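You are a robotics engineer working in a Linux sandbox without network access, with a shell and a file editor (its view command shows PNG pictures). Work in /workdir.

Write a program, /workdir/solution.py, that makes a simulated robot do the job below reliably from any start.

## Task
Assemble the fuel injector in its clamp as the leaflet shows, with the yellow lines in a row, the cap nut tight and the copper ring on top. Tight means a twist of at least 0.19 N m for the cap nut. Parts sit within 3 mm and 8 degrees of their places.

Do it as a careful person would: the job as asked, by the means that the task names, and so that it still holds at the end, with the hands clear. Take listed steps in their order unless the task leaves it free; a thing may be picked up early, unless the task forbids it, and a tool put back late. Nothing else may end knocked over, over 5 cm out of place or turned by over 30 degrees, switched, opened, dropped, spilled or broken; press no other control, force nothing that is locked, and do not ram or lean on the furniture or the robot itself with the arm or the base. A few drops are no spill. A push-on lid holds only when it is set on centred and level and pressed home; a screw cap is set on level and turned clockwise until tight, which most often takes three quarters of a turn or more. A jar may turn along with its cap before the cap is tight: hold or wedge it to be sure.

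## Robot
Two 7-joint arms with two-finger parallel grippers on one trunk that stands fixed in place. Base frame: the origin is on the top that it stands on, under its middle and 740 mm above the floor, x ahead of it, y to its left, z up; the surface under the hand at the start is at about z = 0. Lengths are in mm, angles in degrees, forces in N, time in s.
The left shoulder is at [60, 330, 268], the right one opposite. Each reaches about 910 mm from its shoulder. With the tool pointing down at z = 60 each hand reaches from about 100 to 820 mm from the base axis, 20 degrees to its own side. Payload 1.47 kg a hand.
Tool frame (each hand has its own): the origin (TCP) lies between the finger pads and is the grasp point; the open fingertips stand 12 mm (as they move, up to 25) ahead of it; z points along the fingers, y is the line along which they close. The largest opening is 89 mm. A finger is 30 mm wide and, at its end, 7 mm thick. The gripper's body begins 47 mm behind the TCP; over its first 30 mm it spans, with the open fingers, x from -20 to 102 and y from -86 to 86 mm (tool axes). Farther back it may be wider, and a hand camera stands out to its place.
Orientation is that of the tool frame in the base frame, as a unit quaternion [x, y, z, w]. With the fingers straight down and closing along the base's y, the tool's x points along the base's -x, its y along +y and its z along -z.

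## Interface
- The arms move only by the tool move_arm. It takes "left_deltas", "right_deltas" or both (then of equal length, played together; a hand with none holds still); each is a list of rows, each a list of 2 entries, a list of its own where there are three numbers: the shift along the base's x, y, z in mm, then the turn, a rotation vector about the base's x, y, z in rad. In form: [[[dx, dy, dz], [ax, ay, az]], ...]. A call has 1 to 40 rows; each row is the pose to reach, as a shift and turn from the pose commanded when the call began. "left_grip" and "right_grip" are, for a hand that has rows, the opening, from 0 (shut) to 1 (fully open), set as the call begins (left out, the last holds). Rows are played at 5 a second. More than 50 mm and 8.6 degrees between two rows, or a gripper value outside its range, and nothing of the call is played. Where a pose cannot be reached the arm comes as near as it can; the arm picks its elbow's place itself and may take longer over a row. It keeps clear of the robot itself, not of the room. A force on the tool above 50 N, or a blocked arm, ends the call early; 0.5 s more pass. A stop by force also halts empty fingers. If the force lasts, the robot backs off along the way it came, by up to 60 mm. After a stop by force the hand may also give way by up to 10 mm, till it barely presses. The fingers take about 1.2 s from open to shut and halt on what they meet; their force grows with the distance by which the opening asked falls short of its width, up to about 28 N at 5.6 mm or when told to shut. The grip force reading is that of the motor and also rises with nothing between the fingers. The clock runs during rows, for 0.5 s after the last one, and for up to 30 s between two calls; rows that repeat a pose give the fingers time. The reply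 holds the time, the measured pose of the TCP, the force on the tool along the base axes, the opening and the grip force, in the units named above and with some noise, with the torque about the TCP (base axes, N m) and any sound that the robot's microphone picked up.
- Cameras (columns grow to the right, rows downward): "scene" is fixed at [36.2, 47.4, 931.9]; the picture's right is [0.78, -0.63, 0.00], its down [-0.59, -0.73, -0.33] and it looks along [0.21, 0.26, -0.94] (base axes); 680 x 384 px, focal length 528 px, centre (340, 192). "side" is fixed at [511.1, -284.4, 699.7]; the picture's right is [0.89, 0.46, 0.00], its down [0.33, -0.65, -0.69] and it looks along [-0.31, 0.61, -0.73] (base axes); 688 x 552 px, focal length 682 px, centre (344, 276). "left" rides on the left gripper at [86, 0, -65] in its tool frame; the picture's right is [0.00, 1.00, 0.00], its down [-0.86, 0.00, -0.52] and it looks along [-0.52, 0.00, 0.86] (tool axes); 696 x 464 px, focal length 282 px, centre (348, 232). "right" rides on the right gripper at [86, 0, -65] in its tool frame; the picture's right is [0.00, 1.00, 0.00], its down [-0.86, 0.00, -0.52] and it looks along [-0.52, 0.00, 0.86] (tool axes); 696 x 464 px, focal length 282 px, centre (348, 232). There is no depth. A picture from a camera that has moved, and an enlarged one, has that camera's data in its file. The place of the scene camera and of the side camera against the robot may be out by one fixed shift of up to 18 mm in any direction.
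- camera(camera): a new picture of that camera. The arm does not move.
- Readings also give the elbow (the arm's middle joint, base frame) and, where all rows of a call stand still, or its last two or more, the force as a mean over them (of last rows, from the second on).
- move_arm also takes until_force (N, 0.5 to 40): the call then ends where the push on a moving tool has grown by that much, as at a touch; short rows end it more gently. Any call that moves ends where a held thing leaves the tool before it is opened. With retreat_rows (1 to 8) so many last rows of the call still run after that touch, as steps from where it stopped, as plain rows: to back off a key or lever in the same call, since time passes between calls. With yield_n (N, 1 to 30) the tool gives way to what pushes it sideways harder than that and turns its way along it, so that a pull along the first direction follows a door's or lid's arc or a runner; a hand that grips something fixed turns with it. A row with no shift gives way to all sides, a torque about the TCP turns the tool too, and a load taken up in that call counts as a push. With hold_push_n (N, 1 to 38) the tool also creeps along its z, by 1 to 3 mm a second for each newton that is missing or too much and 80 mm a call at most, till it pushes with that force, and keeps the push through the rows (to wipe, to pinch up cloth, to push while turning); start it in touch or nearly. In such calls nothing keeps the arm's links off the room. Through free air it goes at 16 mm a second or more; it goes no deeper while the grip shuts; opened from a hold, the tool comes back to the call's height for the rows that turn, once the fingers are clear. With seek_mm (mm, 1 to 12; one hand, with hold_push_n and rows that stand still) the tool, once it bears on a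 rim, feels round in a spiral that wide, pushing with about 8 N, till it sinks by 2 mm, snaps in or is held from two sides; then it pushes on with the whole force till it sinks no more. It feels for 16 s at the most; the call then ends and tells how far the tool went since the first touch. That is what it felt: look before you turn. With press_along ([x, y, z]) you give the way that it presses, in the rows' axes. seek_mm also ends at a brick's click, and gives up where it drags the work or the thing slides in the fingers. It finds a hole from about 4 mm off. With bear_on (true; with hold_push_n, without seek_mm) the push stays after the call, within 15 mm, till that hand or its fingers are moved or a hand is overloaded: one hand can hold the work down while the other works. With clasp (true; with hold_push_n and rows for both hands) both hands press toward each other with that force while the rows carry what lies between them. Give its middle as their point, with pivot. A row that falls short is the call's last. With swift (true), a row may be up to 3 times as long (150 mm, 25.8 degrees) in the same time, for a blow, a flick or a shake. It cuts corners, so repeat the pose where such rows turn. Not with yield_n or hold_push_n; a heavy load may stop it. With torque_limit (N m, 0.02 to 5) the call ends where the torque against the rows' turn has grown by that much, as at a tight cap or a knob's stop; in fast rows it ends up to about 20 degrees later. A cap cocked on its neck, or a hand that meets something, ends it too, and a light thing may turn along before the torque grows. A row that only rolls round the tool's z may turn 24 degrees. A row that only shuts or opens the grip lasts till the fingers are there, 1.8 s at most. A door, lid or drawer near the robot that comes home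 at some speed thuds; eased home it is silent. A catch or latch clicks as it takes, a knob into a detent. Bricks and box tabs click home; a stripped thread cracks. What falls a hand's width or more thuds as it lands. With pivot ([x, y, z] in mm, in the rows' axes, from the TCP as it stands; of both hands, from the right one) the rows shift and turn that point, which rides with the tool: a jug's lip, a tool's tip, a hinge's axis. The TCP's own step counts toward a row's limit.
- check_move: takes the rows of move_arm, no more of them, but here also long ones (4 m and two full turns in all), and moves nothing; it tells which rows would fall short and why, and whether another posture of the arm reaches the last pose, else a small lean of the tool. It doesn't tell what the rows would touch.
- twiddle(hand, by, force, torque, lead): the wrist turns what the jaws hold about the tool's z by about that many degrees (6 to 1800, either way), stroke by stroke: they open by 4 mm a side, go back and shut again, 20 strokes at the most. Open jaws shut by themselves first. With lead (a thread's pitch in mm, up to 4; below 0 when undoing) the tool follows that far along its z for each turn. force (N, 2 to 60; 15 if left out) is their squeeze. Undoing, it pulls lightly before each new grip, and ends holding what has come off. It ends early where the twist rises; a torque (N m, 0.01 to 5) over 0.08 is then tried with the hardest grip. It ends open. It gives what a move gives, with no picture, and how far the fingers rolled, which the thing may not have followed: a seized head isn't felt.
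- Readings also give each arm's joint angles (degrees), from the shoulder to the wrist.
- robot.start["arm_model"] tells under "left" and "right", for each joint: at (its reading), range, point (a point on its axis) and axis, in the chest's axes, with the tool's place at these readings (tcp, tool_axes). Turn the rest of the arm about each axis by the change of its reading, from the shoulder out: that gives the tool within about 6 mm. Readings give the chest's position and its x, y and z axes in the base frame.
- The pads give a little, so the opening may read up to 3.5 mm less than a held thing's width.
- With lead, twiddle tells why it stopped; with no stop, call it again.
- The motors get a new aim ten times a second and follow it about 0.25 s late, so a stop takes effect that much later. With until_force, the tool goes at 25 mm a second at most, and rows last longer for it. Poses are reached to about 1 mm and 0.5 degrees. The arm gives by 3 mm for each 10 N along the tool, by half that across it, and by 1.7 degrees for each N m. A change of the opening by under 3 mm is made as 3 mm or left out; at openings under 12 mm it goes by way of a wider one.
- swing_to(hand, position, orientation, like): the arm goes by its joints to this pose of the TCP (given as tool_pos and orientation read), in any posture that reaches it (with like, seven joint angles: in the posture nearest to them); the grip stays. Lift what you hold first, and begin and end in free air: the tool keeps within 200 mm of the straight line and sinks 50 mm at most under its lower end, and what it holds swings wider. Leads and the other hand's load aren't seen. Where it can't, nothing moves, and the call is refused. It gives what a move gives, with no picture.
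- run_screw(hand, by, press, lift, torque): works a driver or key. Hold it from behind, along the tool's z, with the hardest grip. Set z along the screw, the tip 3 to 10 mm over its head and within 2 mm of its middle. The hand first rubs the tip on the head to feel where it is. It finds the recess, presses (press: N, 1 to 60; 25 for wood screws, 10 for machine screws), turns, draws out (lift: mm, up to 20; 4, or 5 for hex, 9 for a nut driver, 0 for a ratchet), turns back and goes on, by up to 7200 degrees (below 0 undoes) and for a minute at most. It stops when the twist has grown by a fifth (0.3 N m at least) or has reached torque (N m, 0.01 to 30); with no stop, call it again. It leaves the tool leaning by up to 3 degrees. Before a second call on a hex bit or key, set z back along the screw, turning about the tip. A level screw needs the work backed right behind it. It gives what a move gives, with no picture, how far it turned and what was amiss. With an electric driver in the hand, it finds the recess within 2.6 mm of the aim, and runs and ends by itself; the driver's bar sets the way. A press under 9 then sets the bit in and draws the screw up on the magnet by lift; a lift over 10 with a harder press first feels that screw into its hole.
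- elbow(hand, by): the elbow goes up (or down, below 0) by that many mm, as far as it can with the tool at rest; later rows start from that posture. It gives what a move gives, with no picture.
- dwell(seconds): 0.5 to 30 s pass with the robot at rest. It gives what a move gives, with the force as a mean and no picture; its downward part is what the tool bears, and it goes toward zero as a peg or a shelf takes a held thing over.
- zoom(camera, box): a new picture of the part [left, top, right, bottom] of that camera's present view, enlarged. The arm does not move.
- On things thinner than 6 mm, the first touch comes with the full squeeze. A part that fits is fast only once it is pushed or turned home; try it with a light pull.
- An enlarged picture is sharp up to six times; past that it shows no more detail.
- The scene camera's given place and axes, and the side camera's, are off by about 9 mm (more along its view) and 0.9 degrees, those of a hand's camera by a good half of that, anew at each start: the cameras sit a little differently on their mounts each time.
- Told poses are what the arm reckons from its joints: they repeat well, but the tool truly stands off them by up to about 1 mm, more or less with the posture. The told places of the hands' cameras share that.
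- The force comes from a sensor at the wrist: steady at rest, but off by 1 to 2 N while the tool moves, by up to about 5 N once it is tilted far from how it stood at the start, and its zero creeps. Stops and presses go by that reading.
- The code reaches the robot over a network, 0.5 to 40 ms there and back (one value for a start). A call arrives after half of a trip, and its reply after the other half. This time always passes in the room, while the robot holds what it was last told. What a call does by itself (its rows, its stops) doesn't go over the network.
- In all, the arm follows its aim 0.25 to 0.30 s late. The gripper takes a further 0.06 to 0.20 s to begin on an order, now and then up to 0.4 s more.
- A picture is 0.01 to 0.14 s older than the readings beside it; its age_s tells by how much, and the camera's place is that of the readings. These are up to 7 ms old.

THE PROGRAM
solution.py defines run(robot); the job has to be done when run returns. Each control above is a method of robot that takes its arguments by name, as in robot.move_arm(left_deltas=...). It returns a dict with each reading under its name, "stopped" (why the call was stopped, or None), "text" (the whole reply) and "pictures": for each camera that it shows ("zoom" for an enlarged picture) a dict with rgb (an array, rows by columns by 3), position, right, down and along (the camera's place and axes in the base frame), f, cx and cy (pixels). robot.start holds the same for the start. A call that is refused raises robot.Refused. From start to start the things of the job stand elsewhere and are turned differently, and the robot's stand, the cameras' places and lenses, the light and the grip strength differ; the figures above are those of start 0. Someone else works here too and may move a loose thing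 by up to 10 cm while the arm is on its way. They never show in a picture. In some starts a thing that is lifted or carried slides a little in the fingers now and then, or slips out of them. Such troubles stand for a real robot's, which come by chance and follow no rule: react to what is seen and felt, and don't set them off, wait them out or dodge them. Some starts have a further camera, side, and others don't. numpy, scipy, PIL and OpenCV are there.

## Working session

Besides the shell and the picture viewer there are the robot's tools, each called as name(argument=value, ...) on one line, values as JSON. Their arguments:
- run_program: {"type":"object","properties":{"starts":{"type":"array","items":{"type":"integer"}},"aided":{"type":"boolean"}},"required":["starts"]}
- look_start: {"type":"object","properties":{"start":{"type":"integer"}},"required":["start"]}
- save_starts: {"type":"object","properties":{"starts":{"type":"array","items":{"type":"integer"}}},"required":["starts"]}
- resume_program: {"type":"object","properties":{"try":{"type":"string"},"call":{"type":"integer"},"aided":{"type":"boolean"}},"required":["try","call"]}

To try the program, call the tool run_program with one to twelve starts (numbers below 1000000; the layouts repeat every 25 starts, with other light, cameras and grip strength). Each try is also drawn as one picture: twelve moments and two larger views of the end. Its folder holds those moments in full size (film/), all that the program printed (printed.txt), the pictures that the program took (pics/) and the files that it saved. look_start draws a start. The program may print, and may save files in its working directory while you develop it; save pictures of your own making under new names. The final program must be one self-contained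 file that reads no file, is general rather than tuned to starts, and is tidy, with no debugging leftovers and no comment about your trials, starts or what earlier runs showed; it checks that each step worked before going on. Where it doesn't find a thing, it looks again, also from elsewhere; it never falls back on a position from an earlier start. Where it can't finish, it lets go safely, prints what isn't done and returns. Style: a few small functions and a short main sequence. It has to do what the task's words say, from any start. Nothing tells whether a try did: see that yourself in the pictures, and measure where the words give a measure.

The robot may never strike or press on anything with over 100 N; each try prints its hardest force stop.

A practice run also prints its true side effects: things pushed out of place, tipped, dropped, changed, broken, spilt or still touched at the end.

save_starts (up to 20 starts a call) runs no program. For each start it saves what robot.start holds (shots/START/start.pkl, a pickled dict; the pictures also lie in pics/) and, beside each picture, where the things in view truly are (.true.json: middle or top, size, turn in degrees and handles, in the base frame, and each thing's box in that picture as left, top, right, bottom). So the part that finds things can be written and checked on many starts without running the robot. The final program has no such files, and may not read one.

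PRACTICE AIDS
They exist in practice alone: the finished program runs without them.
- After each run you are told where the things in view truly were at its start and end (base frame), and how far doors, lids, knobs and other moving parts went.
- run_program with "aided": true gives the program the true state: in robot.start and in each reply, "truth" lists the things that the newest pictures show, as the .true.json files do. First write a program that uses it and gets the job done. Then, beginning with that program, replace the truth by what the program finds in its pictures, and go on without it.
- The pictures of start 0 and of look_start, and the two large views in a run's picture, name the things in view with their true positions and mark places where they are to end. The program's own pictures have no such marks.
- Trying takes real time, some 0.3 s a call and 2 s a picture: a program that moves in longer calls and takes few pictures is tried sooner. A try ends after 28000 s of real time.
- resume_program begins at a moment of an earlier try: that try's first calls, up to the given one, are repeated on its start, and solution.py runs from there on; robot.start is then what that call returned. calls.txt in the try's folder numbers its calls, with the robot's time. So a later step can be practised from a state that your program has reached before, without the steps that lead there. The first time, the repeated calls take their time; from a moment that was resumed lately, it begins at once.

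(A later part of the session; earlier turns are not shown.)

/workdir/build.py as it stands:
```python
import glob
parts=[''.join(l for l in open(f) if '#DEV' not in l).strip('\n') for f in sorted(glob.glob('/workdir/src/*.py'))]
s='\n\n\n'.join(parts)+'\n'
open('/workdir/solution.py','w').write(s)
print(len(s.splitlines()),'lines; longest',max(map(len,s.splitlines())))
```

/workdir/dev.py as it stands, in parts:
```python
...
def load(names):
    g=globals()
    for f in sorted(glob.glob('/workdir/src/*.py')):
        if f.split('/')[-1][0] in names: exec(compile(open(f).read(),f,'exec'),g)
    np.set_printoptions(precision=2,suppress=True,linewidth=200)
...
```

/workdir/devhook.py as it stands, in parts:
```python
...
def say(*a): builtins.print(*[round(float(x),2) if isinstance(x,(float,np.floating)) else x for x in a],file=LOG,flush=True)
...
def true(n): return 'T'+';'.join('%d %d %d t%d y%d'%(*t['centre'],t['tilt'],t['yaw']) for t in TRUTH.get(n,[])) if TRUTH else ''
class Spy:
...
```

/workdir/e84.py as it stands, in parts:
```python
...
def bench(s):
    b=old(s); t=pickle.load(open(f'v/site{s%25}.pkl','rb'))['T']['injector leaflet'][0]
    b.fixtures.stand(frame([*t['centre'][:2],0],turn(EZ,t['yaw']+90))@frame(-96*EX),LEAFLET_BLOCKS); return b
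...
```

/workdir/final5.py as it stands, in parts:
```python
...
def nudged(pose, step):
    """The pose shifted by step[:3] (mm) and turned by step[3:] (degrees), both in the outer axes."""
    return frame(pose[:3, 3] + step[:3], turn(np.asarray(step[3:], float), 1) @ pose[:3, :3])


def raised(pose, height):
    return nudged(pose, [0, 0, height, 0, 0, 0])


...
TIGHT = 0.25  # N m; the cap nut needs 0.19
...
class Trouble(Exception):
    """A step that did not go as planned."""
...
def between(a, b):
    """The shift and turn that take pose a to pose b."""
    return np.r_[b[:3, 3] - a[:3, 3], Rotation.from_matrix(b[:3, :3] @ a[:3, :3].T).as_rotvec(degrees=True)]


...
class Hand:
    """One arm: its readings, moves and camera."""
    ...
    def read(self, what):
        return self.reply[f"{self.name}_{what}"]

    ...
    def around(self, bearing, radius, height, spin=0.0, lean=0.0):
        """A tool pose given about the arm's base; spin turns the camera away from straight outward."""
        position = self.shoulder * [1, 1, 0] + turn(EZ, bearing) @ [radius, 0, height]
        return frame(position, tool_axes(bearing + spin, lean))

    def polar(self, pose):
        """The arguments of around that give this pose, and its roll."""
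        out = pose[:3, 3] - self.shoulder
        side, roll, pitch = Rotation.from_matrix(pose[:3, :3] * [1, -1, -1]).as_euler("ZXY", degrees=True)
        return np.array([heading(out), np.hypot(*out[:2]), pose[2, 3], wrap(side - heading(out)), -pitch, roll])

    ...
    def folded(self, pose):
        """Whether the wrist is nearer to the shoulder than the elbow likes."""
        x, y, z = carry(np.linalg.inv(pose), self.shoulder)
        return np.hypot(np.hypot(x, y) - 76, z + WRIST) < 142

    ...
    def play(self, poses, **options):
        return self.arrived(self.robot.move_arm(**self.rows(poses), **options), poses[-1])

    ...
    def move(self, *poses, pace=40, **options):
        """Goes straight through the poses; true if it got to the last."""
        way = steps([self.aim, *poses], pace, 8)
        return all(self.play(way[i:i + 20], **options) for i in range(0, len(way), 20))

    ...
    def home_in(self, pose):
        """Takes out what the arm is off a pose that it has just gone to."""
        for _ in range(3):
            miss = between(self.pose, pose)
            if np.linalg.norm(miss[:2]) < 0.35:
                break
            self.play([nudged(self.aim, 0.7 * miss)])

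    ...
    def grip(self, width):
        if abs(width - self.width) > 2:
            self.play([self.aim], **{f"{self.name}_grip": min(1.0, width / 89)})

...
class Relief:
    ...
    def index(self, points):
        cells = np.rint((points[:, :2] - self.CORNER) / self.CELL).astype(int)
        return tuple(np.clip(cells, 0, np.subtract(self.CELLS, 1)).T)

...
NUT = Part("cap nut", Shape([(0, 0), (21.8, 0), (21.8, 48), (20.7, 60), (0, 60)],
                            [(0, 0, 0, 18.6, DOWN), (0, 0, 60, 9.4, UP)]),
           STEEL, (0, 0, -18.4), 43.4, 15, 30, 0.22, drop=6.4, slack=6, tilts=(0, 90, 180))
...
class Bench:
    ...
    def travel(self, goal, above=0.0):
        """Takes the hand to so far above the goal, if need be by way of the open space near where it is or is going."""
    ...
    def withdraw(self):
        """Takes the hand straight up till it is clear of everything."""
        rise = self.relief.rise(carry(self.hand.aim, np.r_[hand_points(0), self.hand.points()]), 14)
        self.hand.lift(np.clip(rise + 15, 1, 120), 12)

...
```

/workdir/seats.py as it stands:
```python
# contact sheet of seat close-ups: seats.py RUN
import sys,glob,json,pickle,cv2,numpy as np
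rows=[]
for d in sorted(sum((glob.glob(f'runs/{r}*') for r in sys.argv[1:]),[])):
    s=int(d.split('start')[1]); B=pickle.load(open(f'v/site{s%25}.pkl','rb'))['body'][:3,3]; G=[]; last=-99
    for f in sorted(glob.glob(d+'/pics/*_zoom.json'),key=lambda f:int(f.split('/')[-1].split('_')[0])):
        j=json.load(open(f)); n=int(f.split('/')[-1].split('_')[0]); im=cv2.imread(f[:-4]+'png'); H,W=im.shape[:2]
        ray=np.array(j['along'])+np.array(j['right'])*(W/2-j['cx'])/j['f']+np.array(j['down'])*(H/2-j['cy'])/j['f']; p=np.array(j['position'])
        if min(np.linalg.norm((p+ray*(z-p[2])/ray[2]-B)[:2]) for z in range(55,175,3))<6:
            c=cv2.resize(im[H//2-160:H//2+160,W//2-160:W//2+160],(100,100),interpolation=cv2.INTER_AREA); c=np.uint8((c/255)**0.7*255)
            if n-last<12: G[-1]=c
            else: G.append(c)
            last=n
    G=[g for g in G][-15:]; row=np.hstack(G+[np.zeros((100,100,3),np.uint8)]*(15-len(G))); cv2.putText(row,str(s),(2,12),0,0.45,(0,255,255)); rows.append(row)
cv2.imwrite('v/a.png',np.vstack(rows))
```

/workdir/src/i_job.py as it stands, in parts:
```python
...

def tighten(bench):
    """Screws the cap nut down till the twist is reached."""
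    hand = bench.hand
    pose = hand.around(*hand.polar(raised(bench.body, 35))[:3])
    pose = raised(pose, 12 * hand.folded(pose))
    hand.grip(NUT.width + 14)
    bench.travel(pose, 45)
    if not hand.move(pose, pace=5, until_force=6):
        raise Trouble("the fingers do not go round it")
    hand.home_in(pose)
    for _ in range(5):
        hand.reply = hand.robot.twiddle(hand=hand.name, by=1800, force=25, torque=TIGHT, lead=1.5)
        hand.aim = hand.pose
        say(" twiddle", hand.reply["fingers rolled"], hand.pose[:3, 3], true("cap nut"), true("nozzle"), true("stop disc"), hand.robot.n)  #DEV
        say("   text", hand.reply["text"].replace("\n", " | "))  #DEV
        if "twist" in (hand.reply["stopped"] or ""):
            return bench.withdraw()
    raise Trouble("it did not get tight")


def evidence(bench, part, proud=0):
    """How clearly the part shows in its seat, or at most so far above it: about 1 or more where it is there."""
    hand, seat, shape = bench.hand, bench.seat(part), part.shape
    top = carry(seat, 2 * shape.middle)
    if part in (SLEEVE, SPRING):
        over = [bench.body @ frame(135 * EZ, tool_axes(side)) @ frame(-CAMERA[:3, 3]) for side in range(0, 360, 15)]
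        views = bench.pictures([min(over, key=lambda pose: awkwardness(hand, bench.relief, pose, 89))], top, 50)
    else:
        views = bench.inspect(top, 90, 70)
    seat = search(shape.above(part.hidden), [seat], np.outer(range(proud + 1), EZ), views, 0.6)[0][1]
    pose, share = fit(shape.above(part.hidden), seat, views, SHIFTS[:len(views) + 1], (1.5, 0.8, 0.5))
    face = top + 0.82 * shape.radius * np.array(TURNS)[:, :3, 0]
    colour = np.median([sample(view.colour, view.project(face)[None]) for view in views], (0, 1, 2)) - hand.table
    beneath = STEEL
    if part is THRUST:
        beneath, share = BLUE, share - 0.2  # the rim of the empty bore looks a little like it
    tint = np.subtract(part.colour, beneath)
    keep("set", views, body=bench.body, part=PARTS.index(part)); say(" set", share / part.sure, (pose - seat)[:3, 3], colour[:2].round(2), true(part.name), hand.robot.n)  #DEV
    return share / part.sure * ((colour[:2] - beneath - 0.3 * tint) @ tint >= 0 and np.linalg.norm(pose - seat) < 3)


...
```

```bash
cd /workdir && cp -r src src_final5 && python - <<'E'
p='src/i_job.py'; s=open(p).read()
a=s.index('def tighten'); b=s.index('def evidence')
s=s[:a]+'''def tighten(bench):
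    """Screws the cap nut down till the twist is reached. The hand sinks as it works, and would drag the nozzle
    round if it came down on its tip; so it grips high and is set on anew for each round."""
    hand = bench.hand
    pose = hand.around(*hand.polar(raised(bench.body, 40))[:3])
    pose = raised(pose, 7 * hand.folded(raised(pose, -5)))
    for _ in range(5):
        hand.grip(NUT.width + 14)
        bench.travel(pose, 40)
        if not hand.move(pose, pace=5, until_force=6):
            raise Trouble("the fingers do not go round it")
        hand.home_in(pose)
        hand.reply = hand.robot.twiddle(hand=hand.name, by=1800, force=25, torque=TIGHT, lead=1.5)
        hand.aim, tight = hand.pose, "twist" in (hand.reply["stopped"] or "")
        say(" twiddle", hand.reply["fingers rolled"], hand.pose[:3, 3], true("cap nut"), true("nozzle"), true("stop disc"), hand.robot.n)  #DEV
        say("   text", hand.reply["text"].replace("\\n", " | "))  #DEV
        bench.withdraw()
        if tight:
            return
    raise Trouble("it did not get tight")


'''+s[b:]
open(p,'w').write(s)
E
cat > ttq.py <<'E'
def run(robot):
    robot=Spy(robot); S=pickle.load(open('/workdir/shots/7/start.pkl','rb')); robot.start.setdefault('arm_model',S['arm_model']); robot.start.setdefault('chest position',S['chest position'])
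    h=Hand(robot,'left'); say(robot.start['text'][-200:]); robot.camera(camera='left'); say('free',h.read('torque'),true('cap nut'))
    h.grip(0); say('grip',h.width,h.read('torque'),h.read('contact_force')); P=h.aim
    for a in list(range(1,13))+list(range(11,-40,-2)):
        h.play([nudged(P,[0,0,0,0,0,-a])]*2); robot.camera(camera='scene')
        say(a,between(P,h.pose)[5],h.read('torque')[2],true('cap nut'))
        if abs(h.read('torque')[2])>0.6: break
E
./mk ttq.py; tail -4 runs/072_start5007/calls.txt
```

```text
441 607.9 s move_arm
442 646.2 s twiddle
443 646.2 s camera
444 646.2 s camera
```

resume_program(try="072_start5007", call=442, aided=true)

```text
start 5007: the program ran to its end; ended at 685 s after 78 calls; force stops 0; side effects: fi nut is still touched; picture: runs/073_start5007/film.png
truly, at the start (base frame, mm): spacer sleeve middle [268.0, 526.0, 8.0], turned -75.0 degrees; spring middle [127.0, 520.0, 16.0], turned -101.0 degrees; thrust piece middle [255.0, 651.0, 10.0], turned -27.0 degrees; dowel pin middle [185.0, 484.0, 19.0], turned -76.0 degrees; stop disc middle [164.0, 254.0, 6.0], turned 133.0 degrees; nozzle needle middle [161.0, 581.0, 31.0], turned -76.0 degrees; nozzle middle [321.0, 471.0, 30.0], turned 84.0 degrees; copper ring middle [94.0, 223.0, 18.0], turned -42.0 degrees; cap nut middle [430.0, 200.0, 22.0], turned -20.0 degrees; valve bonnet middle [359.0, -24.0, 23.0], turned -76.0 degrees; corroded disc middle [475.0, -37.0, 37.0], turned -76.0 degrees; new disc middle [381.0, -158.0, 37.0], turned -76.0 degrees; parts holder middle [200.0, 539.0, 14.0], turned -76.0 degrees; ring peg middle [94.0, 223.0, 11.0], turned -42.0 degrees
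truly, at the end (base frame, mm): nozzle middle [242.0, 369.0, 142.0], turned -75.0 degrees; copper ring middle [94.0, 223.0, 18.0], turned -42.0 degrees; cap nut middle [242.0, 369.0, 113.0], turned -20.0 degrees; parts holder middle [200.0, 539.0, 14.0], turned -76.0 degrees; ring peg middle [94.0, 223.0, 11.0], turned -42.0 degrees; injector leaflet middle [461.0, 537.0, 133.0], turned -73.0 degrees; scrap tray middle [481.0, -524.0, 15.0], turned -76.0 degrees; new disc middle [381.0, -158.0, 37.0], turned -76.0 degrees; valve bonnet middle [359.0, -24.0, 23.0], turned -76.0 degrees
```

```bash
cd /workdir && cat runs/073_start5007/log.txt | cut -c1-150
```

```text
, 0.0, 267.9]
chest axes: [[1.0, 0.0, 0.0], [0.0, 1.0, 0.0], [0.0, 0.0, 1.0]]
head pan, tilt: [50.5, 57.4]
fingers rolled: 298.0
strokes: 4
stopped: the twist at the wrist rose to the torque asked for
free [0.11, -0.07, 0.01] T242 369 112 t0 y-68
grip 44.4 [0.12, -0.04, 0.01] [-0.2, -0.8, -0.5]
1 -0.57 0.29 T242 369 112 t0 y-69
2 -1.38 0.29 T242 369 112 t0 y-70
3 -2.52 0.08 T242 369 112 t0 y-71
4 -3.83 0.28 T242 369 112 t0 y-71
5 -4.72 0.22 T242 369 112 t0 y-72
6 -5.55 0.17 T242 369 112 t0 y-72
7 -6.44 -0.11 T242 369 112 t0 y-72
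8 -7.68 0.23 T242 369 112 t0 y-72
9 -8.57 0.16 T242 369 112 t0 y-73
10 -9.56 0.11 T242 369 112 t0 y-73
11 -10.55 0.17 T242 369 112 t0 y-73
12 -11.95 0.16 T242 369 112 t0 y-73
11 -11.12 -0.28 T242 369 112 t0 y-72
9 -8.99 0.15 T242 369 112 t0 y-70
7 -7.02 -0.2 T242 369 112 t0 y-67
5 -4.98 0.11 T242 369 112 t0 y-65
3 -3.17 0.02 T242 369 112 t0 y-63
1 -0.98 0.03 T242 369 112 t0 y-61
-1 1.06 -0.04 T242 369 112 t0 y-59
-3 2.92 0.12 T242 369 112 t0 y-57
-5 4.87 -0.09 T242 369 112 t0 y-55
-7 7.06 0.07 T242 369 112 t0 y-53
-9 8.93 -0.03 T242 369 112 t0 y-51
-11 11.03 0.05 T242 369 112 t0 y-49
-13 12.9 -0.03 T242 369 112 t0 y-46
-15 15.25 0.05 T242 369 112 t0 y-44
-17 17.11 -0.02 T242 369 112 t0 y-42
-19 18.9 -0.03 T242 369 113 t0 y-40
-21 21.26 0.05 T242 369 113 t0 y-38
-23 22.89 -0.03 T242 369 113 t0 y-36
-25 24.93 0.05 T242 369 113 t0 y-34
-27 27.06 -0.01 T242 369 113 t0 y-32
-29 28.94 0.02 T242 369 113 t0 y-30
-31 30.91 0.01 T242 369 113 t0 y-28
-33 32.98 -0.04 T242 369 113 t0 y-26
-35 35.23 0.0 T242 369 113 t0 y-24
-37 36.89 0.02 T242 369 113 t0 y-22
-39 39.15 0.05 T242 369 113 t0 y-20
```

```bash
cd /workdir && cat > ttq.py <<'E'
def run(robot):
    robot=Spy(robot); S=pickle.load(open('/workdir/shots/7/start.pkl','rb')); robot.start.setdefault('arm_model',S['arm_model']); robot.start.setdefault('chest position',S['chest position'])
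    h=Hand(robot,'left'); robot.camera(camera='left'); say('free',h.read('torque'),true('cap nut')); P=h.aim
    def tw(by,tq,f=25):
        h.reply=robot.twiddle(hand='left',by=by,force=f,lead=1.5*np.sign(by),**({'torque':tq} if tq else {})); h.aim=h.pose; robot.camera(camera='scene')
        say('TW',by,tq,h.reply['fingers rolled'],h.reply.get('strokes'),true('cap nut'),true('nozzle'),h.pose[2,3]); h.move(raised(h.aim,139-h.aim[2,3]))
    tw(-60,None,60)
    for tq in (0.1,0.15,0.19,0.22,0.25,0.3): tw(120,tq)
    for tq in (0.19,0.25,0.25,0.25,0.3,0.3,0.35):
        tw(-60,None,60); tw(160,tq)
    tw(-30,None,60)
    h.grip(0); P=h.aim
    for a in range(2,40,1):
        h.play([nudged(P,[0,0,0,0,0,-a])]*2); T=[h.read('torque')[2]]+[robot.dwell(seconds=0.5)['left_torque'][2] for _ in range(5)]; robot.camera(camera='scene')
        say(a,between(P,h.pose)[5],round(np.mean(T),2),round(np.std(T),2),true('cap nut'))
E
./mk ttq.py
```

```text
(no output)
```

resume_program(try="072_start5007", call=442, aided=true)

```text
start 5007: the program ran to its end; ended at 1211 s after 334 calls; force stops 0; side effects: fi nut is still touched; picture: runs/074_start5007/film.png
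truly, at the start (base frame, mm): spacer sleeve middle [268.0, 526.0, 8.0], turned -75.0 degrees; spring middle [127.0, 520.0, 16.0], turned -101.0 degrees; thrust piece middle [255.0, 651.0, 10.0], turned -27.0 degrees; dowel pin middle [185.0, 484.0, 19.0], turned -76.0 degrees; stop disc middle [164.0, 254.0, 6.0], turned 133.0 degrees; nozzle needle middle [161.0, 581.0, 31.0], turned -76.0 degrees; nozzle middle [321.0, 471.0, 30.0], turned 84.0 degrees; copper ring middle [94.0, 223.0, 18.0], turned -42.0 degrees; cap nut middle [430.0, 200.0, 22.0], turned -20.0 degrees; valve bonnet middle [359.0, -24.0, 23.0], turned -76.0 degrees; corroded disc middle [475.0, -37.0, 37.0], turned -76.0 degrees; new disc middle [381.0, -158.0, 37.0], turned -76.0 degrees; parts holder middle [200.0, 539.0, 14.0], turned -76.0 degrees; ring peg middle [94.0, 223.0, 11.0], turned -42.0 degrees
truly, at the end (base frame, mm): nozzle middle [242.0, 369.0, 142.0], turned -75.0 degrees; copper ring middle [94.0, 223.0, 18.0], turned -42.0 degrees; cap nut middle [242.0, 369.0, 112.0], turned -73.0 degrees; parts holder middle [200.0, 539.0, 14.0], turned -76.0 degrees; ring peg middle [94.0, 223.0, 11.0], turned -42.0 degrees; injector leaflet middle [461.0, 537.0, 133.0], turned -73.0 degrees; scrap tray middle [481.0, -524.0, 15.0], turned -76.0 degrees; new disc middle [381.0, -158.0, 37.0], turned -76.0 degrees; valve bonnet middle [359.0, -24.0, 23.0], turned -76.0 degrees
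```

```bash
cd /workdir && cat runs/074_start5007/log.txt | cut -c1-150 | sed 's/T242 369//g'
```

```text
free [0.11, -0.07, 0.01]  112 t0 y-68
TW -60 None -60.0 1  113 t0 y-8  142 t0 y-75 136.5
   STOP 5 twiddle the twist at the wrist rose to the torque asked for
TW 120 0.1 40.0 2  112 t0 y-60  142 t0 y-75 138.6
   STOP 8 twiddle the twist at the wrist rose to the torque asked for
TW 120 0.15 1.0 2  112 t0 y-68  142 t0 y-75 138.4
   STOP 11 twiddle the twist at the wrist rose to the torque asked for
TW 120 0.19 1.0 2  112 t0 y-71  142 t0 y-75 139.4
   STOP 14 twiddle the twist at the wrist rose to the torque asked for
TW 120 0.22 1.0 2  112 t0 y-73  142 t0 y-75 139.4
   STOP 17 twiddle the twist at the wrist rose to the torque asked for
TW 120 0.25 1.0 2  112 t0 y-76  142 t0 y-75 139.3
   STOP 20 twiddle the twist at the wrist rose to the torque asked for
TW 120 0.3 1.0 2  112 t0 y-79  142 t0 y-75 139.2
TW -60 None -60.0 3  113 t0 y-18  142 t0 y-75 139.3
   STOP 26 twiddle the twist at the wrist rose to the torque asked for
TW 160 0.19 40.0 2  112 t0 y-72  142 t0 y-75 139.1
TW -60 None -60.0 2  113 t0 y-14  142 t0 y-75 139.2
   STOP 32 twiddle the twist at the wrist rose to the torque asked for
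TW 160 0.25 40.0 2  112 t0 y-74  142 t0 y-75 139.0
TW -60 None -60.0 2  113 t0 y-18  142 t0 y-75 139.5
   STOP 38 twiddle the twist at the wrist rose to the torque asked for
TW 160 0.25 40.0 2  112 t0 y-71  142 t0 y-75 137.2
TW -60 None -60.0 1  113 t0 y-10  142 t0 y-75 139.3
   STOP 44 twiddle the twist at the wrist rose to the torque asked for
TW 160 0.25 62.0 3  112 t0 y-73  142 t0 y-75 139.3
TW -60 None -60.0 2  113 t0 y-14  142 t0 y-75 139.4
   STOP 50 twiddle the twist at the wrist rose to the torque asked for
TW 160 0.3 40.0 2  112 t0 y-77  142 t0 y-75 139.4
TW -60 None -60.0 2  113 t0 y-19  142 t0 y-75 139.4
   STOP 56 twiddle the twist at the wrist rose to the torque asked for
TW 160 0.3 40.0 2  112 t0 y-76  142 t0 y-75 139.0
TW -60 None -60.0 2  113 t0 y-15  142 t0 y-75 139.2
   STOP 62 twiddle the twist at the wrist rose to the torque asked for
TW 160 0.35 60.0 2  112 t0 y-79  142 t0 y-75 138.7
TW -30 None -30.0 2  112 t0 y-49  142 t0 y-75 138.6
2 -1.87 -0.01 0.03  112 t0 y-51
3 -2.81 0.03 0.04  112 t0 y-52
4 -3.76 0.02 0.02  112 t0 y-52
5 -4.81 0.0 0.06  112 t0 y-53
6 -6.01 0.0 0.05  112 t0 y-54
7 -6.59 -0.01 0.05  112 t0 y-53
8 -7.65 0.0 0.05  112 t0 y-54
9 -8.62 -0.02 0.04  112 t0 y-54
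10 -9.57 0.02 0.04  112 t0 y-54
11 -10.65 0.02 0.05  112 t0 y-54
12 -11.74 0.02 0.06  112 t0 y-54
13 -12.68 -0.04 0.04  112 t0 y-55
14 -13.77 -0.01 0.02  112 t0 y-55
15 -14.75 -0.01 0.07  112 t0 y-56
16 -15.73 0.09 0.03  112 t0 y-56
17 -16.81 0.03 0.08  112 t0 y-57
18 -17.79 0.01 0.09  112 t0 y-57
19 -18.66 0.04 0.05  112 t0 y-58
20 -19.64 0.12 0.02  112 t0 y-59
21 -20.26 0.15 0.01  112 t0 y-59
22 -21.39 0.15 0.02  112 t0 y-60
23 -22.37 0.17 0.01  112 t0 y-61
24 -23.6 0.18 0.01  112 t0 y-62
25 -24.37 0.17 0.01  112 t0 y-62
26 -25.65 0.16 0.01  112 t0 y-62
27 -26.27 0.18 0.01  112 t0 y-62
28 -27.55 0.2 0.01  112 t0 y-63
29 -28.16 0.21 0.01  112 t0 y-64
30 -29.34 0.22 0.01  112 t0 y-65
31 -30.47 0.23 0.01  112 t0 y-66
32 -31.49 0.24 0.02  112 t0 y-67
33 -32.16 0.25 0.01  112 t0 y-67
34 -33.08 0.27 0.01  112 t0 y-68
35 -34.11 0.28 0.01  112 t0 y-69
36 -35.13 0.29 0.01  112 t0 y-70
37 -36.06 0.29 0.02  112 t0 y-71
38 -37.14 0.3 0.01  112 t0 y-72
39 -38.06 0.32 0.01  112 t0 y-73
```

```bash
cd /workdir && python build.py && cp solution.py final6.py && diff final5.py final6.py; grep -c -E "say\(|keep\(|DEV" solution.py; awk '{ if (length>m) m=length } END {print m}' solution.py
```

```text
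1533 lines; longest 120
1432c1432,1433
<     """Screws the cap nut down till the twist is reached."""
---
>     """Screws the cap nut down till the twist is reached. The hand sinks as it works, and would drag the nozzle
>     round if it came down on its tip; so it grips high and is set on anew for each round."""
1434,1440c1435,1436
<     pose = hand.around(*hand.polar(raised(bench.body, 35))[:3])
<     pose = raised(pose, 12 * hand.folded(pose))
<     hand.grip(NUT.width + 14)
<     bench.travel(pose, 45)
<     if not hand.move(pose, pace=5, until_force=6):
<         raise Trouble("the fingers do not go round it")
<     hand.home_in(pose)
---
>     pose = hand.around(*hand.polar(raised(bench.body, 40))[:3])
>     pose = raised(pose, 7 * hand.folded(raised(pose, -5)))
1441a1438,1442
>         hand.grip(NUT.width + 14)
>         bench.travel(pose, 40)
>         if not hand.move(pose, pace=5, until_force=6):
>             raise Trouble("the fingers do not go round it")
>         hand.home_in(pose)
1443,1445c1444,1447
<         hand.aim = hand.pose
<         if "twist" in (hand.reply["stopped"] or ""):
<             return bench.withdraw()
---
>         hand.aim, tight = hand.pose, "twist" in (hand.reply["stopped"] or "")
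>         bench.withdraw()
>         if tight:
>             return
0
120
```

run_program(starts=[6003,6005,6007,6010,6001,6016])

```text
start 6003: the program ran to its end; ended at 702 s after 462 calls; force stops 0; side effects: none; picture: runs/075_start6003/film.png
truly, at the start (base frame, mm): spacer sleeve middle [160.0, 461.0, 7.0], turned 106.0 degrees; spring middle [301.0, 700.0, 8.0], turned 112.0 degrees; thrust piece middle [286.0, 409.0, 10.0], turned -94.0 degrees; dowel pin middle [229.0, 556.0, 19.0], turned -80.0 degrees; stop disc middle [52.0, 523.0, 6.0], turned -162.0 degrees; nozzle needle middle [211.0, 654.0, 31.0], turned -80.0 degrees; nozzle middle [24.0, 418.0, 30.0], turned 137.0 degrees; copper ring middle [173.0, 135.0, 18.0], turned -83.0 degrees; cap nut middle [294.0, 241.0, 22.0], turned -154.0 degrees; corroded disc middle [366.0, -47.0, 37.0], turned -86.0 degrees; valve bonnet middle [254.0, -14.0, 23.0], turned -86.0 degrees; parts holder middle [248.0, 610.0, 14.0], turned -80.0 degrees; new disc middle [252.0, -149.0, 37.0], turned -86.0 degrees; valve leaflet middle [546.0, -306.0, 133.0], turned -86.0 degrees; ring peg middle [173.0, 135.0, 11.0], turned -83.0 degrees
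truly, at the end (base frame, mm): spacer sleeve middle [208.0, 394.0, 51.0], turned 20.0 degrees; spring middle [209.0, 394.0, 73.0], turned -139.0 degrees; thrust piece middle [208.0, 395.0, 90.0], turned -90.0 degrees; stop disc middle [209.0, 394.0, 106.0], turned -86.0 degrees; nozzle needle middle [209.0, 394.0, 127.0], turned -121.0 degrees; nozzle middle [209.0, 394.0, 142.0], turned -84.0 degrees; copper ring middle [208.0, 394.0, 144.0], turned -1.0 degrees; cap nut middle [208.0, 394.0, 112.0], turned -25.0 degrees; injector leaflet middle [458.0, 435.0, 133.0], turned -87.0 degrees; parts holder middle [248.0, 610.0, 14.0], turned -80.0 degrees; valve leaflet middle [546.0, -306.0, 133.0], turned -86.0 degrees; scrap tray middle [286.0, -528.0, 15.0], turned -86.0 degrees; ring peg middle [173.0, 135.0, 11.0], turned -83.0 degrees; new disc middle [252.0, -149.0, 37.0], turned -86.0 degrees
The injector is assembled and its cap nut is tight.

start 6005: the program ran to its end; ended at 1251 s after 789 calls; force stops 0; side effects: none; picture: runs/075_start6005/film.png
truly, at the start (base frame, mm): spacer sleeve middle [75.0, 696.0, 7.0], turned -85.0 degrees; spring middle [57.0, 435.0, 16.0], turned 147.0 degrees; thrust piece middle [257.0, 457.0, 10.0], turned 166.0 degrees; dowel pin middle [177.0, 601.0, 19.0], turned -97.0 degrees; dowel pin middle [171.0, 551.0, 19.0], turned -97.0 degrees; stop disc middle [333.0, 237.0, 6.0], turned -160.0 degrees; nozzle needle middle [183.0, 650.0, 31.0], turned -97.0 degrees; nozzle middle [155.0, 279.0, 30.0], turned -86.0 degrees; copper ring middle [247.0, 199.0, 18.0], turned -104.0 degrees; cap nut middle [123.0, 43.0, 22.0], turned 48.0 degrees; corroded disc middle [339.0, -35.0, 37.0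], turned -85.0 degrees; parts holder middle [205.0, 597.0, 14.0], turned -97.0 degrees; valve bonnet middle [226.0, -4.0, 23.0], turned -85.0 degrees; ring peg middle [247.0, 199.0, 11.0], turned -104.0 degrees; new disc middle [227.0, -139.0, 37.0], turned -85.0 degrees; injector leaflet middle [403.0, 534.0, 133.0], turned -82.0 degrees
truly, at the end (base frame, mm): thrust piece middle [173.0, 404.0, 90.0], turned 127.0 degrees; dowel pin middle [170.0, 391.0, 105.0], turned -152.0 degrees; stop disc middle [174.0, 403.0, 106.0], turned -85.0 degrees; nozzle needle middle [174.0, 403.0, 127.0], turned -139.0 degrees; nozzle middle [174.0, 403.0, 142.0], turned -86.0 degrees; copper ring middle [173.0, 403.0, 144.0], turned -86.0 degrees; cap nut middle [173.0, 403.0, 112.0], turned -48.0 degrees; injector leaflet middle [403.0, 534.0, 133.0], turned -82.0 degrees; parts holder middle [205.0, 597.0, 14.0], turned -97.0 degrees; ring peg middle [247.0, 199.0, 11.0], turned -103.0 degrees; valve leaflet middle [523.0, -291.0, 133.0], turned -85.0 degrees; scrap tray middle [267.0, -517.0, 15.0], turned -85.0 degrees; new disc middle [227.0, -139.0, 37.0], turned -85.0 degrees
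The nozzle: it would not go in.
The nozzle: it would not go in.
The injector is assembled and its cap nut is tight.

start 6007: the program ran to its end; ended at 783 s after 546 calls; force stops 0; side effects: none; picture: runs/075_start6007/film.png
truly, at the start (base frame, mm): spacer sleeve middle [269.0, 526.0, 8.0], turned -75.0 degrees; spring middle [127.0, 520.0, 16.0], turned -101.0 degrees; thrust piece middle [255.0, 651.0, 10.0], turned -27.0 degrees; dowel pin middle [173.0, 533.0, 19.0], turned -76.0 degrees; dowel pin middle [185.0, 484.0, 19.0], turned -76.0 degrees; stop disc middle [165.0, 254.0, 6.0], turned 133.0 degrees; nozzle needle middle [161.0, 581.0, 31.0], turned -76.0 degrees; nozzle middle [322.0, 470.0, 30.0], turned 84.0 degrees; copper ring middle [95.0, 223.0, 18.0], turned -42.0 degrees; cap nut middle [430.0, 200.0, 22.0], turned -20.0 degrees; parts holder middle [201.0, 539.0, 14.0], turned -76.0 degrees; valve bonnet middle [359.0, -24.0, 23.0], turned -76.0 degrees; corroded disc middle [475.0, -37.0, 37.0], turned -76.0 degrees; new disc middle [381.0, -158.0, 37.0], turned -76.0 degrees
truly, at the end (base frame, mm): spacer sleeve middle [243.0, 370.0, 51.0], turned -44.0 degrees; spring middle [242.0, 369.0, 73.0], turned -108.0 degrees; thrust piece middle [242.0, 369.0, 90.0], turned -75.0 degrees; stop disc middle [243.0, 369.0, 106.0], turned -76.0 degrees; nozzle needle middle [243.0, 369.0, 127.0], turned -138.0 degrees; nozzle middle [242.0, 369.0, 142.0], turned -76.0 degrees; copper ring middle [242.0, 370.0, 144.0], turned 48.0 degrees; cap nut middle [242.0, 369.0, 112.0], turned -75.0 degrees; parts holder middle [201.0, 539.0, 14.0], turned -76.0 degrees; injector leaflet middle [461.0, 537.0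, 133.0], turned -73.0 degrees; ring peg middle [95.0, 223.0, 11.0], turned -42.0 degrees; scrap tray middle [481.0, -525.0, 15.0], turned -76.0 degrees; new disc middle [381.0, -158.0, 37.0], turned -76.0 degrees
The injector is assembled and its cap nut is tight.

start 6010: the program ran to its end; ended at 808 s after 539 calls; force stops 0; side effects: none; picture: runs/075_start6010/film.png
truly, at the start (base frame, mm): spacer sleeve middle [300.0, 600.0, 7.0], turned 48.0 degrees; spring middle [154.0, 629.0, 16.0], turned 63.0 degrees; thrust piece middle [344.0, 416.0, 10.0], turned 145.0 degrees; dowel pin middle [89.0, 537.0, 19.0], turned -89.0 degrees; dowel pin middle [90.0, 487.0, 19.0], turned -89.0 degrees; stop disc middle [309.0, 195.0, 6.0], turned 143.0 degrees; nozzle needle middle [88.0, 587.0, 31.0], turned -89.0 degrees; nozzle middle [226.0, 508.0, 30.0], turned 93.0 degrees; copper ring middle [98.0, 194.0, 18.0], turned -64.0 degrees; cap nut middle [269.0, 278.0, 22.0], turned 105.0 degrees; valve bonnet middle [315.0, -45.0, 23.0], turned -82.0 degrees; corroded disc middle [429.0, -70.0, 37.0], turned -82.0 degrees; new disc middle [323.0, -180.0, 37.0], turned -82.0 degrees; parts holder middle [117.0, 538.0, 14.0], turned -89.0 degrees; injector leaflet middle [501.0, 416.0, 133.0], turned -82.0 degrees; ring peg middle [98.0, 194.0, 11.0], turned -64.0 degrees
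truly, at the end (base frame, mm): spacer sleeve middle [241.0, 360.0, 51.0], turned -6.0 degrees; spring middle [242.0, 360.0, 73.0], turned -1.0 degrees; thrust piece middle [241.0, 360.0, 90.0], turned 109.0 degrees; dowel pin middle [236.0, 371.0, 105.0], turned -157.0 degrees; stop disc middle [241.0, 359.0, 106.0], turned -82.0 degrees; nozzle needle middle [241.0, 359.0, 127.0], turned -171.0 degrees; nozzle middle [241.0, 359.0, 142.0], turned -82.0 degrees; copper ring middle [241.0, 359.0, 144.0], turned 21.0 degrees; cap nut middle [241.0, 359.0, 112.0], turned 148.0 degrees; injector leaflet middle [501.0, 416.0, 133.0], turned -82.0 degrees; parts holder middle [117.0, 538.0, 14.0], turned -89.0 degrees; ring peg middle [98.0, 194.0, 11.0], turned -64.0 degrees; scrap tray middle [382.0, -555.0, 15.0], turned -82.0 degrees; new disc middle [323.0, -180.0, 37.0], turned -82.0 degrees; valve leaflet middle [627.0, -316.0, 133.0], turned -82.0 degrees
The stop disc: it is no longer where it was.
The injector is assembled and its cap nut is tight.

start 6001: the program ran to its end; ended at 1109 s after 693 calls; force stops 0; side effects: none; picture: runs/075_start6001/film.png
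truly, at the start (base frame, mm): spacer sleeve middle [153.0, 518.0, 7.0], turned -5.0 degrees; spring middle [333.0, 474.0, 32.0], turned -28.0 degrees; thrust piece middle [180.0, 209.0, 10.0], turned -27.0 degrees; dowel pin middle [294.0, 530.0, 19.0], turned -87.0 degrees; stop disc middle [212.0, 507.0, 6.0], turned 14.0 degrees; nozzle needle middle [291.0, 580.0, 31.0], turned -87.0 degrees; nozzle middle [363.0, 339.0, 30.0], turned 133.0 degrees; copper ring middle [265.0, 224.0, 18.0], turned -93.0 degrees; cap nut middle [183.0, 364.0, 22.0], turned 23.0 degrees; injector leaflet middle [520.0, 256.0, 133.0], turned -85.0 degrees; valve bonnet middle [331.0, -77.0, 23.0], turned -84.0 degrees; corroded disc middle [445.0, -106.0, 37.0], turned -84.0 degrees; ring peg middle [265.0, 224.0, 11.0], turned -93.0 degrees; parts holder middle [322.0, 532.0, 14.0], turned -87.0 degrees; new disc middle [335.0, -213.0, 37.0], turned -84.0 degrees
truly, at the end (base frame, mm): spacer sleeve middle [270.0, 328.0, 51.0], turned -73.0 degrees; spring middle [269.0, 328.0, 73.0], turned -18.0 degrees; thrust piece middle [269.0, 328.0, 90.0], turned 22.0 degrees; dowel pin middle [264.0, 340.0, 105.0], turned -124.0 degrees; stop disc middle [270.0, 329.0, 106.0], turned -85.0 degrees; nozzle needle middle [269.0, 328.0, 127.0], turned -134.0 degrees; nozzle middle [270.0, 328.0, 142.0], turned -85.0 degrees; copper ring middle [269.0, 328.0, 144.0], turned -39.0 degrees; cap nut middle [269.0, 328.0, 112.0], turned 159.0 degrees; ring peg middle [265.0, 224.0, 11.0], turned -93.0 degrees; injector leaflet middle [520.0, 256.0, 133.0], turned -85.0 degrees; parts holder middle [322.0, 532.0, 14.0], turned -87.0 degrees; new disc middle [335.0, -213.0, 37.0], turned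 -84.0 degrees; scrap tray middle [384.0, -590.0, 15.0], turned -84.0 degrees; valve leaflet middle [635.0, -358.0, 133.0], turned -84.0 degrees
The nozzle: it would not go in.
The nozzle: it is no longer where it was.
The nozzle: it slipped out of the fingers.
The injector is assembled and its cap nut is tight.

start 6016: the program ran to its end; ended at 876 s after 590 calls; force stops 0; side effects: none; picture: runs/075_start6016/film.png
truly, at the start (base frame, mm): spacer sleeve middle [496.0, 532.0, 7.0], turned -2.0 degrees; spring middle [522.0, 210.0, 16.0], turned -96.0 degrees; thrust piece middle [512.0, 90.0, 10.0], turned -39.0 degrees; stop disc middle [515.0, 258.0, 6.0], turned 102.0 degrees; nozzle needle middle [342.0, 451.0, 31.0], turned -126.0 degrees; nozzle middle [369.0, 117.0, 30.0], turned 100.0 degrees; copper ring middle [256.0, 11.0, 18.0], turned -132.0 degrees; cap nut middle [269.0, 130.0, 22.0], turned 154.0 degrees; injector leaflet middle [648.0, 124.0, 133.0], turned -99.0 degrees; parts holder middle [335.0, 394.0, 14.0], turned -126.0 degrees; ring peg middle [256.0, 11.0, 11.0], turned -132.0 degrees; valve bonnet middle [345.0, -174.0, 23.0], turned -100.0 degrees; corroded disc middle [447.0, -232.0, 37.0], turned -100.0 degrees
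truly, at the end (base frame, mm): spring middle [393.0, 233.0, 73.0], turned -45.0 degrees; thrust piece middle [394.0, 233.0, 90.0], turned 2.0 degrees; stop disc middle [394.0, 233.0, 106.0], turned -99.0 degrees; nozzle needle middle [393.0, 233.0, 127.0], turned -165.0 degrees; nozzle middle [393.0, 233.0, 142.0], turned -98.0 degrees; copper ring middle [393.0, 234.0, 144.0], turned -175.0 degrees; cap nut middle [393.0, 234.0, 112.0], turned -99.0 degrees; parts holder middle [335.0, 394.0, 14.0], turned -126.0 degrees; injector leaflet middle [648.0, 124.0, 133.0], turned -99.0 degrees; new disc middle [313.0, -306.0, 37.0], turned -100.0 degrees; ring peg middle [256.0, 11.0, 11.0], turned -132.0 degrees; valve leaflet middle [564.0, -525.0, 133.0], turned -100.0 degrees; corroded disc middle [447.0, -232.0, 37.0], turned -100.0 degrees; valve bonnet middle [345.0, -174.0, 23.0], turned -100.0 degrees; scrap tray middle [260.0, -682.0, 15.0], turned -100.0 degrees
The spacer sleeve: it slipped out of the fingers.
The copper ring: it slipped out of the fingers.
The injector is assembled and its cap nut is tight.
```

```bash
cd /workdir; python seats.py 075
```

```text
(no output)
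```

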